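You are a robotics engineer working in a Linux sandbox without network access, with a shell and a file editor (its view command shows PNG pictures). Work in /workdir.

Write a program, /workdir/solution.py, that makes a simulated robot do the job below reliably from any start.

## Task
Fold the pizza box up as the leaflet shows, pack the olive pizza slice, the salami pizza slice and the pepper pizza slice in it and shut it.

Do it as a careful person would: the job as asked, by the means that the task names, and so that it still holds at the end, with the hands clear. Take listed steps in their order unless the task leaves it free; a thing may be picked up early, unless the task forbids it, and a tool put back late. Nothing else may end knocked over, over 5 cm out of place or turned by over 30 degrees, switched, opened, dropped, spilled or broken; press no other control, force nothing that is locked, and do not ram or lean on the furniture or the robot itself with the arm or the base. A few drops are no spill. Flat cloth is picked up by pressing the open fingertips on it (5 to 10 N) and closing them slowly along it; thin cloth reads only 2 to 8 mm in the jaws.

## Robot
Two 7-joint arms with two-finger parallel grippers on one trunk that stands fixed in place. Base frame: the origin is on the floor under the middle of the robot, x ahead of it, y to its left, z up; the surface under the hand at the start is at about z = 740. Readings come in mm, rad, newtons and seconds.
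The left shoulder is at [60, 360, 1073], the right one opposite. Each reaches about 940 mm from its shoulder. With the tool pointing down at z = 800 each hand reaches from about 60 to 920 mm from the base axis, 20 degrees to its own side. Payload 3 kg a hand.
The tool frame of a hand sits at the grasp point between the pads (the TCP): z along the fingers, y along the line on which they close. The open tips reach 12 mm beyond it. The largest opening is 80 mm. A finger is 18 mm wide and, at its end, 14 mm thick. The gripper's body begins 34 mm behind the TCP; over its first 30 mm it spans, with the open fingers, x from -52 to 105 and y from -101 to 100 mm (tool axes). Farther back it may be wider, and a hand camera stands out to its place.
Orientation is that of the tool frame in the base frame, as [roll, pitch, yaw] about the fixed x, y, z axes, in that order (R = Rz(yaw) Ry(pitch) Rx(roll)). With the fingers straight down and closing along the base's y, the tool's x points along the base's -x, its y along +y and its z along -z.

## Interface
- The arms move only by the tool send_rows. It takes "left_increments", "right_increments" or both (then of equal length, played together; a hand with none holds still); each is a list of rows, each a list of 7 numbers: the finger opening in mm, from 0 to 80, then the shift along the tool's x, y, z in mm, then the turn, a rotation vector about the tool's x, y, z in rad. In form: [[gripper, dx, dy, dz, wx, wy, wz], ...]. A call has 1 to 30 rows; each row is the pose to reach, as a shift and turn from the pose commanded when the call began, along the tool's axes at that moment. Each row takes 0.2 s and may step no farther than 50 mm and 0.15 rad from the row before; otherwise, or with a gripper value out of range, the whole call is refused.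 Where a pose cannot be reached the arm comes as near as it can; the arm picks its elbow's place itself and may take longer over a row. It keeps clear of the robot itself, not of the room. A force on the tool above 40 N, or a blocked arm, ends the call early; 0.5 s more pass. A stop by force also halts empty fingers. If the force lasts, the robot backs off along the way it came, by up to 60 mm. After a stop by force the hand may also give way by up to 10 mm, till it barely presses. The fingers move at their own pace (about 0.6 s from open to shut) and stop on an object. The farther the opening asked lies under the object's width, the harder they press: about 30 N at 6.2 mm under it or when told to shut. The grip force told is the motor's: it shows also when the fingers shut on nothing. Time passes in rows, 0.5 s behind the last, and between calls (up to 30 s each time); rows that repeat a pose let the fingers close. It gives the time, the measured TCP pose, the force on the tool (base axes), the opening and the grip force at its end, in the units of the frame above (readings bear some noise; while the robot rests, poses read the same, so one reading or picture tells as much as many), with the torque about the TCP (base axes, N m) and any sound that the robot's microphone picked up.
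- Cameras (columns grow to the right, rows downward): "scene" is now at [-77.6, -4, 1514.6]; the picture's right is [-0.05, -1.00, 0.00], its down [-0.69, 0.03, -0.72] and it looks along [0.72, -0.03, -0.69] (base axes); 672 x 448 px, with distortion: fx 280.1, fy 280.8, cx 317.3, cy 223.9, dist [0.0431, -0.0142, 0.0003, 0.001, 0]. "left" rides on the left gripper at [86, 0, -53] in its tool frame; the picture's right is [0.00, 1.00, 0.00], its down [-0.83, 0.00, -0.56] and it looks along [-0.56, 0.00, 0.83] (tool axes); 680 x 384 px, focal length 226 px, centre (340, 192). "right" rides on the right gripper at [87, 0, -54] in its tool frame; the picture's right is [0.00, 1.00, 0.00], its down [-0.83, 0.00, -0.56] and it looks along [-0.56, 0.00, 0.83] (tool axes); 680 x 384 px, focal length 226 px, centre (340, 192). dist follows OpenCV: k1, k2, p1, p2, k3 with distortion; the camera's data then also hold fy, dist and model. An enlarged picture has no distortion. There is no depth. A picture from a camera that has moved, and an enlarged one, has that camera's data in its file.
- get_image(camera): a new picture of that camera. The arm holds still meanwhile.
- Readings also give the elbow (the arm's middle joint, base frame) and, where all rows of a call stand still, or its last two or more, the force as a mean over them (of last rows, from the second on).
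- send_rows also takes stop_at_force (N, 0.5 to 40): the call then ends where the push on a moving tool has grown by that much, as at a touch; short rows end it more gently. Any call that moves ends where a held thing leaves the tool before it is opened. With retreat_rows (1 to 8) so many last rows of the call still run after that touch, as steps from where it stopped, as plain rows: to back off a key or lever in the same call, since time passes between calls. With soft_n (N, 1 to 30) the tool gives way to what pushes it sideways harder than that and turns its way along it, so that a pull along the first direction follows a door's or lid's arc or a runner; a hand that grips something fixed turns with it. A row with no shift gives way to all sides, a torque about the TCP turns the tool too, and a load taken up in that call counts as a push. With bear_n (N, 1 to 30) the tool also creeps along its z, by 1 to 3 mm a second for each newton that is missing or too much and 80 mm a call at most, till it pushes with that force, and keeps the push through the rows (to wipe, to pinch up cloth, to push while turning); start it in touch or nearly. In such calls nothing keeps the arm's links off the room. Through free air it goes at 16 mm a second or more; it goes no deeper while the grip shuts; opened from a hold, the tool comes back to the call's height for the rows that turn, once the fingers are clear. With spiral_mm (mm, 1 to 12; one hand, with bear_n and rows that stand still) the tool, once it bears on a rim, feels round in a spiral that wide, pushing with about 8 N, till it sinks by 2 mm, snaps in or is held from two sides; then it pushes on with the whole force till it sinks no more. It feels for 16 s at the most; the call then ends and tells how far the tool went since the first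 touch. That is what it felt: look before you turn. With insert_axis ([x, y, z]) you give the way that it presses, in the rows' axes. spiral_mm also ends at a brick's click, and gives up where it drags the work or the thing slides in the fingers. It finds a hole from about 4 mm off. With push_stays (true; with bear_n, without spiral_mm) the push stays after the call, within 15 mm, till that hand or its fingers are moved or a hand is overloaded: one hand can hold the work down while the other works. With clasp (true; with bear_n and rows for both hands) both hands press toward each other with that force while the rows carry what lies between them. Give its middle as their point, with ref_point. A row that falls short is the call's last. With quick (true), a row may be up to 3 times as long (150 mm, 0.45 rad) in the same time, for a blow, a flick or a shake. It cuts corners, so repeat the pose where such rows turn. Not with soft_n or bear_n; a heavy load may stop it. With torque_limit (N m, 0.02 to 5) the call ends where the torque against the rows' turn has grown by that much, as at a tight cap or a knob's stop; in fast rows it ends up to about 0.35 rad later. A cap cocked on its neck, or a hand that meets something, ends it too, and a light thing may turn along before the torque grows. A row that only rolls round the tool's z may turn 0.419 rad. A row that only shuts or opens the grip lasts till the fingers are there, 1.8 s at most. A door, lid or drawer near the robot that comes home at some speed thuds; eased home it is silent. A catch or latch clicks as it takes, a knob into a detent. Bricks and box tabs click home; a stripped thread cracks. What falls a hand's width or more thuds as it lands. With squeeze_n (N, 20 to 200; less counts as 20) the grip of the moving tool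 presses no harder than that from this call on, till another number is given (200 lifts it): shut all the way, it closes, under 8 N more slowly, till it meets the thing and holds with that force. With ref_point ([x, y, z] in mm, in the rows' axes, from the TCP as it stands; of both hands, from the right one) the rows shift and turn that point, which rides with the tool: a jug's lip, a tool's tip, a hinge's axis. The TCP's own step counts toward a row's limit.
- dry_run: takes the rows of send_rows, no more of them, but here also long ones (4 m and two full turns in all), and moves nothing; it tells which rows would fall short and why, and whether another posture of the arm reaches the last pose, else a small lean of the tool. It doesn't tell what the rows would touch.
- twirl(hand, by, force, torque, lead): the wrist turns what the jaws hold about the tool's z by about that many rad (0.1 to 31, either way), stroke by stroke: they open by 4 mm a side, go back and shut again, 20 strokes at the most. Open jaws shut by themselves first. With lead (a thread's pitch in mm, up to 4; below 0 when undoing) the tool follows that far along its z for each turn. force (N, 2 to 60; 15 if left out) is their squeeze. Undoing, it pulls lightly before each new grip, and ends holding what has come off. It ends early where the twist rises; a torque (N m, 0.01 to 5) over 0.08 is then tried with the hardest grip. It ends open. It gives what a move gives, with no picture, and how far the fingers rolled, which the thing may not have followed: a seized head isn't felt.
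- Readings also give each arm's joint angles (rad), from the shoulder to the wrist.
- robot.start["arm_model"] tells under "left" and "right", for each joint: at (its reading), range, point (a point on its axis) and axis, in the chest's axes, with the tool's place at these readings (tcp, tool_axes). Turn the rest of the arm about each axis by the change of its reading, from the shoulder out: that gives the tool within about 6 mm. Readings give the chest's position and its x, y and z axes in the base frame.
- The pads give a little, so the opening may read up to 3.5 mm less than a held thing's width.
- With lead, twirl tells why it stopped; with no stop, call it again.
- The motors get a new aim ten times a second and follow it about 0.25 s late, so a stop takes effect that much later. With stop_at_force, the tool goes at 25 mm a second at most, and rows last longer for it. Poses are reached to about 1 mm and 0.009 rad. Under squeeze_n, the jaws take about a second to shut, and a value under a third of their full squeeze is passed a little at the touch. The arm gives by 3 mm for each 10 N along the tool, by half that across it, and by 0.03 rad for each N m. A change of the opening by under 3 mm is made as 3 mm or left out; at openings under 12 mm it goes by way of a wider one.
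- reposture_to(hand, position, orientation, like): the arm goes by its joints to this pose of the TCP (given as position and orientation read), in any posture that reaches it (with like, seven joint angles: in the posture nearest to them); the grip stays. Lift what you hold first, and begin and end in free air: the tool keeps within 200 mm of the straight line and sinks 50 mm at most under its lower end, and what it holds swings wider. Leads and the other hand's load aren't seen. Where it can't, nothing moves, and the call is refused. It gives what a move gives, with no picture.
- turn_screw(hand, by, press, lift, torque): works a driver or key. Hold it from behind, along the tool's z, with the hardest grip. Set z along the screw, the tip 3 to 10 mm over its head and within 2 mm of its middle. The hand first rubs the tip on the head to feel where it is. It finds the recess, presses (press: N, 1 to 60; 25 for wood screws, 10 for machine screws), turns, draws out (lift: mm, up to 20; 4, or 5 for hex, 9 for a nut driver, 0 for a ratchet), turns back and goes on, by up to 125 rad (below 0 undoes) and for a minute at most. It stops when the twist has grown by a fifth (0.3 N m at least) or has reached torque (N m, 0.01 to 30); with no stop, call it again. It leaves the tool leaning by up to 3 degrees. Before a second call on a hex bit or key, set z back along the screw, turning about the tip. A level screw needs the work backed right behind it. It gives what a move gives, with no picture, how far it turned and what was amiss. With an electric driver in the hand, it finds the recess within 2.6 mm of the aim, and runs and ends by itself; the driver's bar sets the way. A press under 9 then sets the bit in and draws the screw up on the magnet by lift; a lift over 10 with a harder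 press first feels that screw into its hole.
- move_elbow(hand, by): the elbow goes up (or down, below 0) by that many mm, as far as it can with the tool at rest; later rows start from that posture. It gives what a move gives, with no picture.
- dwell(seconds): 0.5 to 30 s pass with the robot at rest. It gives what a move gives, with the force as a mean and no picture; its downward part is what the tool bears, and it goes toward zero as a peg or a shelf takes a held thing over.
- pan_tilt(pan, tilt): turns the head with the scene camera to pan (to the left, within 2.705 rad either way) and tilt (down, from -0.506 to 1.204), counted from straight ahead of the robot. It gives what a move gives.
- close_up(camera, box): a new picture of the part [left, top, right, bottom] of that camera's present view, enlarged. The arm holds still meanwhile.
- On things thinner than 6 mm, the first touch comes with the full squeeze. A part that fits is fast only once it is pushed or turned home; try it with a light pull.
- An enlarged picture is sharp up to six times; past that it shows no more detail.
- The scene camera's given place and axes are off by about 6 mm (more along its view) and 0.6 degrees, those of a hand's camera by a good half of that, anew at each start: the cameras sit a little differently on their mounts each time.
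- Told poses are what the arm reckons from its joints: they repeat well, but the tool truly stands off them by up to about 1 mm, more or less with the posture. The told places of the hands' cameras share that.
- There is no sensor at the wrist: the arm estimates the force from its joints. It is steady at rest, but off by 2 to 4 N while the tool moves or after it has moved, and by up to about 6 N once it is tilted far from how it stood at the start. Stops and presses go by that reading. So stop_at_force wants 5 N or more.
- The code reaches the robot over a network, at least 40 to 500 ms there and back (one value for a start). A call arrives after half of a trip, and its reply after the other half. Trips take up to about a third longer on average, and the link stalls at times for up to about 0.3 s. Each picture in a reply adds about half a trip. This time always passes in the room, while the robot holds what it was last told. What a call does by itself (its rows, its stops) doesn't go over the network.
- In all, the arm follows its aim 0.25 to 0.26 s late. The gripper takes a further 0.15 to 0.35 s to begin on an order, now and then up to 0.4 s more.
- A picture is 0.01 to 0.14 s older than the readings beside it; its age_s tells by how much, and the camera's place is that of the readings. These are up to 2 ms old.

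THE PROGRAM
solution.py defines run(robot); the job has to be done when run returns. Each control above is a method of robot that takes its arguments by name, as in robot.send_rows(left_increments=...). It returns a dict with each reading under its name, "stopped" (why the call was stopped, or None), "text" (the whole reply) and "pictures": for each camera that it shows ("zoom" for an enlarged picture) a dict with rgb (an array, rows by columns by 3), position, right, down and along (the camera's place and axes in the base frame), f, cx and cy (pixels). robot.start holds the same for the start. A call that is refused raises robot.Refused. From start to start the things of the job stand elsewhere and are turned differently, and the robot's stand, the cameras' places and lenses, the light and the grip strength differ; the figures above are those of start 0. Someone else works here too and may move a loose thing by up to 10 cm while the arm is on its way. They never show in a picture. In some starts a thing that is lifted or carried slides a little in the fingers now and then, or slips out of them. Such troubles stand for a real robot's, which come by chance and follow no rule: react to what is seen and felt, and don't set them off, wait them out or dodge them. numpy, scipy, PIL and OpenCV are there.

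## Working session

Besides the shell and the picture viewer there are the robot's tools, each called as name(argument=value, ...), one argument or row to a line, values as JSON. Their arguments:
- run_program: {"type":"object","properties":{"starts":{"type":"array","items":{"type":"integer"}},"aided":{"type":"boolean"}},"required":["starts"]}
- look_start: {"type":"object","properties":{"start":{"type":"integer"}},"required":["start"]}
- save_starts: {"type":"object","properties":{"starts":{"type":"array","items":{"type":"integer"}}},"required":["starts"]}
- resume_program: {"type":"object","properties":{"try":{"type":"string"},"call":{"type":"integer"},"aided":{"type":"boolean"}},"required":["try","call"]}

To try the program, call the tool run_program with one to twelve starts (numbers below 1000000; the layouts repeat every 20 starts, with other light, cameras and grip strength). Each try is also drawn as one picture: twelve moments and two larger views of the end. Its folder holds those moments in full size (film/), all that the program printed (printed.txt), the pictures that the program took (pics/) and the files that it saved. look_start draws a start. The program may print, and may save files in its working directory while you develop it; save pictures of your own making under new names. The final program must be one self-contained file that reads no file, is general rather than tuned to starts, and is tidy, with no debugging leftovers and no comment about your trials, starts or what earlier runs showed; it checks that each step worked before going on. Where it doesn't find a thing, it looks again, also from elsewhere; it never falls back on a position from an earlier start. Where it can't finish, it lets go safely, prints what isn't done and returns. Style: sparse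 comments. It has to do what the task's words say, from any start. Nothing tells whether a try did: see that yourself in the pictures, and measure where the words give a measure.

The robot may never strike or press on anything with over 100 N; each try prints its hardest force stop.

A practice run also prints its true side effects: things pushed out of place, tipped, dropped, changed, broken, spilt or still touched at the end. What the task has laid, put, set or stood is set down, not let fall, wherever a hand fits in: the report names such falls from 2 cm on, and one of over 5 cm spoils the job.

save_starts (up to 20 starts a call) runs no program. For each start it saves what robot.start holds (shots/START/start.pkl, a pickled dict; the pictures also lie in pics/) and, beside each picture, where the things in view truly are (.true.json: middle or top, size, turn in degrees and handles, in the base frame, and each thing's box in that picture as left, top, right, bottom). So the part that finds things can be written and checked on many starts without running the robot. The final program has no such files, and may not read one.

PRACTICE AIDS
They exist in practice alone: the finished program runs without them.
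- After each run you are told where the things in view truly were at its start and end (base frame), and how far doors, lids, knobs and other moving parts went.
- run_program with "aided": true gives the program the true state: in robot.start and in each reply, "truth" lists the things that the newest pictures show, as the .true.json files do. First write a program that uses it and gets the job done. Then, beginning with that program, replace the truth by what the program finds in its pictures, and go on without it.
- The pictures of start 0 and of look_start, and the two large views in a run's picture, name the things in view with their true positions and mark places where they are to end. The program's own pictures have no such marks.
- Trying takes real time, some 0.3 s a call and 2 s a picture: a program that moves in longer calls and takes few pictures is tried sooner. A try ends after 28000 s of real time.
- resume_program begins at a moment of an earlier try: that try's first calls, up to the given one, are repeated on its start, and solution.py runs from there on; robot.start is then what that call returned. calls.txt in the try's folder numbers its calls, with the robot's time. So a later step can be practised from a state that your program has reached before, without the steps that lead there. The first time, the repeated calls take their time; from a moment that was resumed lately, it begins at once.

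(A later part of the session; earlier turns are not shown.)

```bash
cd /workdir && wc -l src/*.py dev/*.py && cat src/a_geom.py src/b_see.py
```

```text
   153 src/a_geom.py
   226 src/b_see.py
   104 src/c_arms.py
   449 src/d_job.py
    14 dev/build.py
    23 dev/cal0.py
     2 dev/cfg.py
    33 dev/e1.py
    14 dev/e2.py
    24 dev/e3.py
    22 dev/e4.py
    26 dev/e5.py
    26 dev/e6.py
    17 dev/e7.py
    70 dev/hooks.py
    23 dev/kin.py
   134 dev/lib.py
     9 dev/main.py
    10 dev/mont.py
    16 dev/off.py
    31 dev/rl.py
   366 dev/st.py
   366 dev/st_explore.py
    24 dev/t1.py
     9 dev/t2.py
    10 dev/t3.py
    10 dev/t4.py
    19 dev/util.py
  2230 total
"""Folds the pizza box, packs the three slices and shuts it.

Box frame: origin on the table under the middle of the base, Y to the front wall, z up.
s = -1 or 1 names a side by the sign of its X, e = 1 the front end and e = -1 the back.
Lengths are in mm, angles in degrees.
"""
import re

import cv2
import numpy as np
from scipy.spatial.transform import Rotation

TABLE = 740.0
HALF = 1.5  # half the card's thickness
HANDS = ('left', 'right')
SHOULDER = {'left': (60, 360, 1073), 'right': (60, -360, 1073)}
EX, EY, EZ = np.eye(3)


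class Failed(Exception):
    pass


def vec(*v):
    return np.array(v, float)


def unit(v):
    v = np.asarray(v, float)
    return v / np.maximum(np.linalg.norm(v, axis=-1, keepdims=True), 1e-9)


def sin(a):
    return np.sin(np.radians(a))


def cos(a):
    return np.cos(np.radians(a))


def rot(axis, angle):
    return cv2.Rodrigues(unit(axis) * np.radians(angle))[0]


def frame(z, x):
    """Tool axes with the fingers along z and the camera towards x."""
    z = unit(z)
    x = unit(x - z * np.dot(x, z))
    return np.column_stack([x, np.cross(z, x), z])


def arc(a, b, step=8):
    return list(np.linspace(a, b, max(int(np.ceil(abs(b - a) / step)), 1) + 1)[1:])


def ramp(x, a, b):
    return float(np.clip((x - a) / (b - a), 0, 1))


DOWN = frame(-EZ, -EX)


# ---------------------------------------------------------------- the card

def blank():
    """Panels of the flat blank: name -> (parent, outline), its last and first corner on the crease."""
    def wide(*half):
        return [*half, *[(-x, y) for x, y in half[::-1]]]

    panels = {
        'base': (None, wide((101.5, -106.5), (101.5, 106.5))),
        'front': ('base', wide((101.5, 106.5), (101.5, 157.5))),
        'top': ('front', wide((98.5, 157.5), (98.5, 164.5))),
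        'inner': ('top', wide((98.5, 164.5), (96, 214))),
        'back': ('base', wide((101, -106.5), (101, -157.5))),
        'lid': ('back', wide((96.7, -157.5), (96.7, -360))),
        'flap': ('lid', wide((91, -360), (79.5, -400))),
    }
    for s in (-1, 1):
        def sided(*points):
            return [(s * x, y) for x, y in points]

        panels['side', s] = 'base', sided((101.5, -103.5), (151.5, -103.5), (151.5, 103.5), (101.5, 103.5))
        panels['wing', s] = 'lid', sided((96.7, -162.5), (107, -165.5), (118.3, -175), (129.4, -190.7), (138.9, -211),
                                         (138.9, -335.5), (96.7, -351.5))
        for e, end in ((1, 163.5), (-1, 160.3)):
            panels['ear', s, e] = ('side', s), sided((104, e * 103.5), (104, e * end), (139, e * end),
                                                     (149.5, e * (end - 20)), (149.5, e * 103.5))
    return {k: (parent, np.array([(x, y, HALF) for x, y in line])) for k, (parent, line) in panels.items()}


PANELS = blank()
NAMES = list(PANELS)
POSE = ('x', 'y', 'yaw')


def crease(name):
    """A point on a panel's crease, and the flat direction in which the panel leaves it."""
    line = PANELS[name][1]
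    d = np.cross(unit(line[-1] - line[0]), EZ)
    return (line[0] + line[-1]) / 2, d * np.sign(d @ (line.mean(0) - line[0]))


def border(name):
    """A panel as half-planes: inward normals and their least values."""
    line = PANELS[name][1]
    inward = np.cross(unit(np.roll(line, -1, 0) - line), EZ)
    inward *= np.sign(((line.mean(0) - line) * inward).sum(1))[:, None]
    return inward, (line * inward).sum(1)


CREASES = {name: crease(name) for name in NAMES[1:]}
BORDERS = {name: border(name) for name in NAMES}


def stand(state):
    """Turn and shift of every panel, from the flat blank to the base frame."""
    out = {'base': (rot(EZ, state['yaw']), vec(state['x'], state['y'], TABLE))}
    for name, (p, d) in CREASES.items():
        R, t = out[PANELS[name][0]]
        Q = rot((d[1], -d[0], 0), state[name])
        out[name] = R @ Q, t + R @ (p - Q @ p)
    return out


def outline_samples(spacing=7):
    """Points along the edges: place, tangent, outward direction, panel, face (0 on a crease), parent (-1 on a cut)."""
    rows = []

    def add(name, a, b, out, parent=-1):
        n = max(int(np.linalg.norm(b - a) / spacing), 1)
        rows.extend((a + (b - a) * (i + .5) / n, unit(b - a), out, NAMES.index(name), face, parent)
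                    for face in ((-1, 1) if parent < 0 else (0,)) for i in range(n))

    for name in NAMES[1:]:
        parent, line = PANELS[name]
        add(name, line[-1], line[0], -CREASES[name][1], NAMES.index(parent))
        hinged = [CREASES[k][0] for k in NAMES[1:] if PANELS[k][0] == name]
        for a, b in zip(line, line[1:]):
            out = np.cross(unit(b - a), EZ)
            out *= np.sign(out @ (a - line.mean(0)))
            if name == 'inner' and out[1] > .9:
                for x0, x1, dy in ((-94, -77, 0), (-69, -43, 3), (-35, 35, 0), (43, 69, 3), (77, 94, 0)):
                    add(name, vec(x0, a[1] + dy, HALF), vec(x1, a[1] + dy, HALF), out)
            elif all(abs(out @ (p - a)) > .5 for p in hinged):
                add(name, a, b, out)
    for s in (-1, 1):
        for y, out in ((98, EY), (102.5, -EY)):
            add('base', vec(s * 39, y, HALF), vec(s * 72, y, HALF), out)
    return [np.array(column) for column in zip(*rows)]


POINT, TANGENT, OUTWARD, OWNER, FACE, PARENT = outline_samples()


# ---------------------------------------------------------------- seeing

class View:
    """A picture with its camera, corrected by the mount error found for that camera."""

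    def __init__(self, picture, mount, blockers=()):
        self.picture, self.mount, self.blockers = picture, mount, blockers
        self.rgb = picture['rgb']
        self.told = np.column_stack([picture[k] for k in ('right', 'down', 'along')])
        self.light = cv2.GaussianBlur(np.log(self.rgb.mean(2, dtype=np.float32) + 20), (0, 0), .8)
        self.maps = {}

    @property
    def eye(self):
        return self.picture['position'] + self.told @ self.mount[:3]

    @property
    def axes(self):
        return self.told @ cv2.Rodrigues(np.radians(self.mount[3:]))[0]

    def project(self, points):
        c = (points - self.eye) @ self.axes
        xy = c[..., :2] / np.maximum(c[..., 2:], 1)
        p = self.picture
        if 'dist' in p:
            r2 = np.minimum((xy ** 2).sum(-1, keepdims=True), 3)
            xy = xy * (1 + p['dist'][0] * r2 + p['dist'][1] * r2 ** 2)
        return xy * (p['f'], p.get('fy', p['f'])) + (p['cx'] - .5, p['cy'] - .5)

    def inside(self, uv, margin=6):
        return (uv > margin).all(-1) & (uv < vec(*self.light.shape[::-1]) - margin - 1).all(-1)

    def sample(self, image, uv):
        uv = uv.astype(np.float32)
        return cv2.remap(image, uv[..., 0], uv[..., 1], cv2.INTER_LINEAR, borderMode=cv2.BORDER_REPLICATE)

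    def plan(self, image, xs, ys, z):
        """The picture laid out on a level plane, rows along x."""
        return self.sample(image, self.project(np.stack(np.broadcast_arrays(xs[:, None], ys[None], z), -1)))

    def clear(self, points):
        """Which points no arm hides."""
        ok = np.ones(len(points), bool)
        ray = points - self.eye
        for a, b, radius in self.blockers:
            balls = np.linspace(a, b, int(np.linalg.norm(b - a) / (.6 * radius)) + 2) - self.eye
            k = np.clip(ray @ balls.T / (ray ** 2).sum(1)[:, None], 0, 1)
            ok &= (np.linalg.norm(k[..., None] * ray[:, None] - balls, axis=2) > radius).all(1)
        return ok

    def steps(self, spread):
        """For twelve directions, where the picture darkens that way within `spread` pixels."""
        if 0 not in self.maps:
            gx, gy = (cv2.Sobel(self.light, cv2.CV_32F, *d) / -8 for d in ((1, 0), (0, 1)))
            size = np.hypot(gx, gy)
            along = [gx * float(cos(a)) + gy * float(sin(a)) for a in range(0, 360, 30)]
            self.maps[0] = np.array([np.clip(g * 16 - .15, 0, 1) * (g > .9 * size) for g in along], np.float32)
        if spread not in self.maps:
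            disc = cv2.getStructuringElement(cv2.MORPH_ELLIPSE, (2 * spread + 1,) * 2)
            self.maps[spread] = np.array([cv2.blur(cv2.dilate(m, disc), (3, 3)) for m in self.maps[0]])
        return self.maps[spread]

    def response(self, uv, normal, either, spread):
        way = np.round(np.degrees(np.arctan2(normal[:, 1], normal[:, 0])) / 30).astype(int)
        ok = self.inside(uv, 1)
        u, v = np.moveaxis(np.round(uv * ok[..., None]).astype(int), -1, 0)
        maps = self.steps(spread)
        return np.where(ok, np.maximum(maps[way % 12, v, u], maps[(way + 6 * either) % 12, v, u]), .3)


class Outline:
    """The card's edges that a view should show in a given state.

    The picture darkens along an edge's normal; cut edges show as dark strips. Where `either`
    is set, the face may be in shade and the step may go either way.
    """

    def __init__(self, view, state):
        self.view = view
        R, t = self.panels(state)
        point = np.einsum('nij,nj->ni', R[OWNER], POINT) + t[OWNER]
        tangent, out = (np.einsum('nij,nj->ni', R[OWNER], v) for v in (TANGENT, OUTWARD))
        face = FACE[:, None] * R[OWNER, :, 2]
        sight = unit(view.eye - point)
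        across = unit(np.cross(tangent, sight))
        across *= np.sign((across * out).sum(1))[:, None]
        scale = np.linalg.norm(view.project(point + across) - view.project(point), axis=1)
        width = 2 * HALF * scale * (face * across).sum(1)
        strip = ((out * sight).sum(1) > 0) & (abs(width) > .8)
        lit = face[:, 2] > .95
        behind = (across * np.einsum('nij,nj->ni', R[PARENT], OUTWARD)).sum(1)
        ok = np.where(FACE == 0, behind < -.1, (face * sight).sum(1) > 0) & ((across * out).sum(1) > .1)
        ok |= strip & (face[:, 2] > -.95)
        across[strip] *= -np.sign(width[strip, None])
        offset = HALF * np.where(FACE[:, None] == 0, across, face)
        point += offset
        uv = view.project(point)
        along = view.project(point + tangent) - uv
        normal = unit(along[:, ::-1] * (1, -1))
        normal *= np.sign(((view.project(point + across) - uv) * normal).sum(1))[:, None]
        keep = np.flatnonzero(ok & view.inside(uv) & (np.linalg.norm(along, axis=1) > .2))
        keep = keep[view.clear(point[keep])]
        for k, name in enumerate(NAMES):
            start, way = (point[keep] - t[k]) @ R[k], sight[keep] @ R[k]
            reach = (HALF - start[:, 2]) / np.where(abs(way[:, 2]) < 1e-3, 1e-3, way[:, 2])
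            inward, limit = BORDERS[name]
            hit = ((start + reach[:, None] * way) @ inward.T > limit - 1).all(1)
            keep = keep[~(hit & (reach > 1) & (OWNER[keep] != k) & (PARENT[keep] != k))]
        self.owner, self.uv, self.normal, self.point, self.scale, self.either = (
            a[keep] for a in (OWNER, uv, normal, point, scale, ~strip & ~lit))
        self.local = POINT[keep] + np.einsum('nji,nj->ni', R[self.owner], offset[keep])

    def snap(self, reach):
        """Offset along each normal to the likeliest step, and whether there is one."""
        at = np.arange(-reach - 1, reach + 1.1, .5)
        line = self.uv[:, None] + at[:, None] * self.normal[:, None]
        side = self.normal[:, None, ::-1] * (1.3, -1.3)
        profile = sum(self.view.sample(self.view.light, line + k * side) for k in (-1, 0, 1)) / 3
        fall, at = profile[:, :-2] - profile[:, 2:], at[2:-2]
        fall[self.either] = abs(fall[self.either])
        a, b, c = fall[:, :-2], fall[:, 1:-1], fall[:, 2:]
        merit = (b >= a) * (b > c) * (b > .014) * np.minimum(b, .09) * np.exp(-(at / reach) ** 2)
        best = np.arange(len(line)), merit.argmax(1)
        return at[best[1]] + .25 * (a - c)[best] / np.minimum((a - 2 * b + c)[best], -1e-6), merit[best] > 0

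    @staticmethod
    def panels(state):
        return (np.array(column) for column in zip(*map(stand(state).get, NAMES)))

    def slide(self, state):
        """How far each edge point moves along its normal in another state."""
        R, t = self.panels(state)
        uv = self.view.project(np.einsum('nij,nj->ni', R[self.owner], self.local) + t[self.owner])
        return ((uv - self.uv) * self.normal).sum(1)


def search_pose(view, state, reach, turn, step):
    """The best place of the card, taken as rigid, on a grid round its present one."""
    edges = Outline(view, state)
    if len(edges.uv) < 20:
        return state
    every = slice(None, None, max(len(edges.uv) // 180, 1))
    middle = edges.point.mean(0)
    points, normal, either = edges.point[every] - middle, edges.normal[every], edges.either[every]
    grid = np.arange(-reach, reach + step / 2, step)
    shifts = np.stack(np.broadcast_arrays(grid[:, None], grid[None], 0), -1).reshape(-1, 3)
    spread = int(np.ceil(.6 * step * np.median(edges.scale)))
    best = -1, 0, shifts[0]
    for a in np.linspace(-turn, turn, 2 * int(turn / (.3 * step)) + 3):
        Q = rot(EZ, a)
        uv = view.project(points @ Q.T + middle + shifts[:, None])
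        score = view.response(uv, normal @ Q[:2, :2], either, spread).mean(1)
        score -= .02 * ((shifts ** 2).sum(1) / reach ** 2 + (a / turn) ** 2)
        if score.max() > best[0]:
            best = score.max(), a, shifts[score.argmax()]
    _, a, shift = best
    x, y, _ = rot(EZ, a) @ (vec(state['x'], state['y'], TABLE) - middle) + middle + shift
    return {**state, 'x': x, 'y': y, 'yaw': state['yaw'] + a}


def search_angle(views, state, name, reach):
    """The crease angle, within reach of the expected one, that the pictures bear out best."""
    def score(a):
        edges = [Outline(view, {**state, name: state[name] + a}) for view in views]
        return sum((e.view.response(e.uv, e.normal, e.either, 2) - .4).sum() for e in edges) - 2.5 * (a / reach) ** 2

    step = 1 if name in ('back', 'lid') else 3
    return {**state, name: state[name] + max(np.arange(-reach, reach + step / 2, step), key=score)}


def refine(views, state, expected, doubt, mounts=(), reaches=(6, 4, 3, 2, 2)):
    """Robust fit of the state to the edges; mounts lists (mount error, its doubt) to be fitted along."""
    state, free = dict(state), list(doubt)
    weight = 1 / np.concatenate([list(doubt.values()), *[d for _, d in mounts]]) ** 2
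    for reach in reaches:
        H = np.diag(weight)
        g = weight * np.concatenate([[expected[k] - state[k] for k in free], *[-m for m, _ in mounts]])
        for view in views:
            edges = Outline(view, state)
            if len(edges.uv) < 3:
                continue
            offset, found = edges.snap(reach)
            J = [edges.slide({**state, k: state[k] + .1}) * 10 for k in free]
            for mount, _ in mounts:
                for i in range(6):
                    mount[i] += .1
                    J.append(edges.slide(state) * 10)
                    mount[i] -= .1
            J = np.array(J)
            w = found / (1 + (offset / (.4 * reach)) ** 2) ** 2 / (1 + edges.scale ** 2)
            H += (J * w) @ J.T
            g += (J * w) @ offset
        change = np.linalg.solve(H, g)
        for k, d in zip(free, change):
            state[k] += d
        for (mount, _), d in zip(mounts, change[len(free):].reshape(-1, 6)):
            mount += d
    return state, dict(zip(free, np.sqrt(np.diag(np.linalg.inv(H)))))


def agreement(views, state):
    """Share and number of the expected edge points that the pictures show."""
    hits = []
    for view in views:
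        edges = Outline(view, state)
        if len(edges.uv):
            offset, found = edges.snap(3)
            hits.extend(found & (abs(offset) < .8 + edges.scale))
    return np.mean(hits) if hits else 0, sum(hits)


def table_edge(views, state):
    """x of the table's near edge: the one straight step that all views agree on."""
    xs, ys = np.arange(400., 640), np.arange(-420., 260, 4)
    points = np.stack(np.broadcast_arrays(xs[:, None], ys[None], TABLE), -1)
    R, t = stand(state)['base']
    local = (points - t) @ R
    bare = (abs(local[..., 0]) > 158) | (abs(local[..., 1] + 92) > 315)
    total = np.zeros(len(xs))
    for view in views:
        step = np.gradient(view.plan(view.light, xs, ys, TABLE), axis=0)
        seen = bare & view.inside(view.project(points))
        total += [min(abs(np.median(row[ok])), .06) if ok.sum() > 12 else 0 for row, ok in zip(step, seen)]
    return xs[np.convolve(total, np.hanning(7), 'same').argmax()]
```

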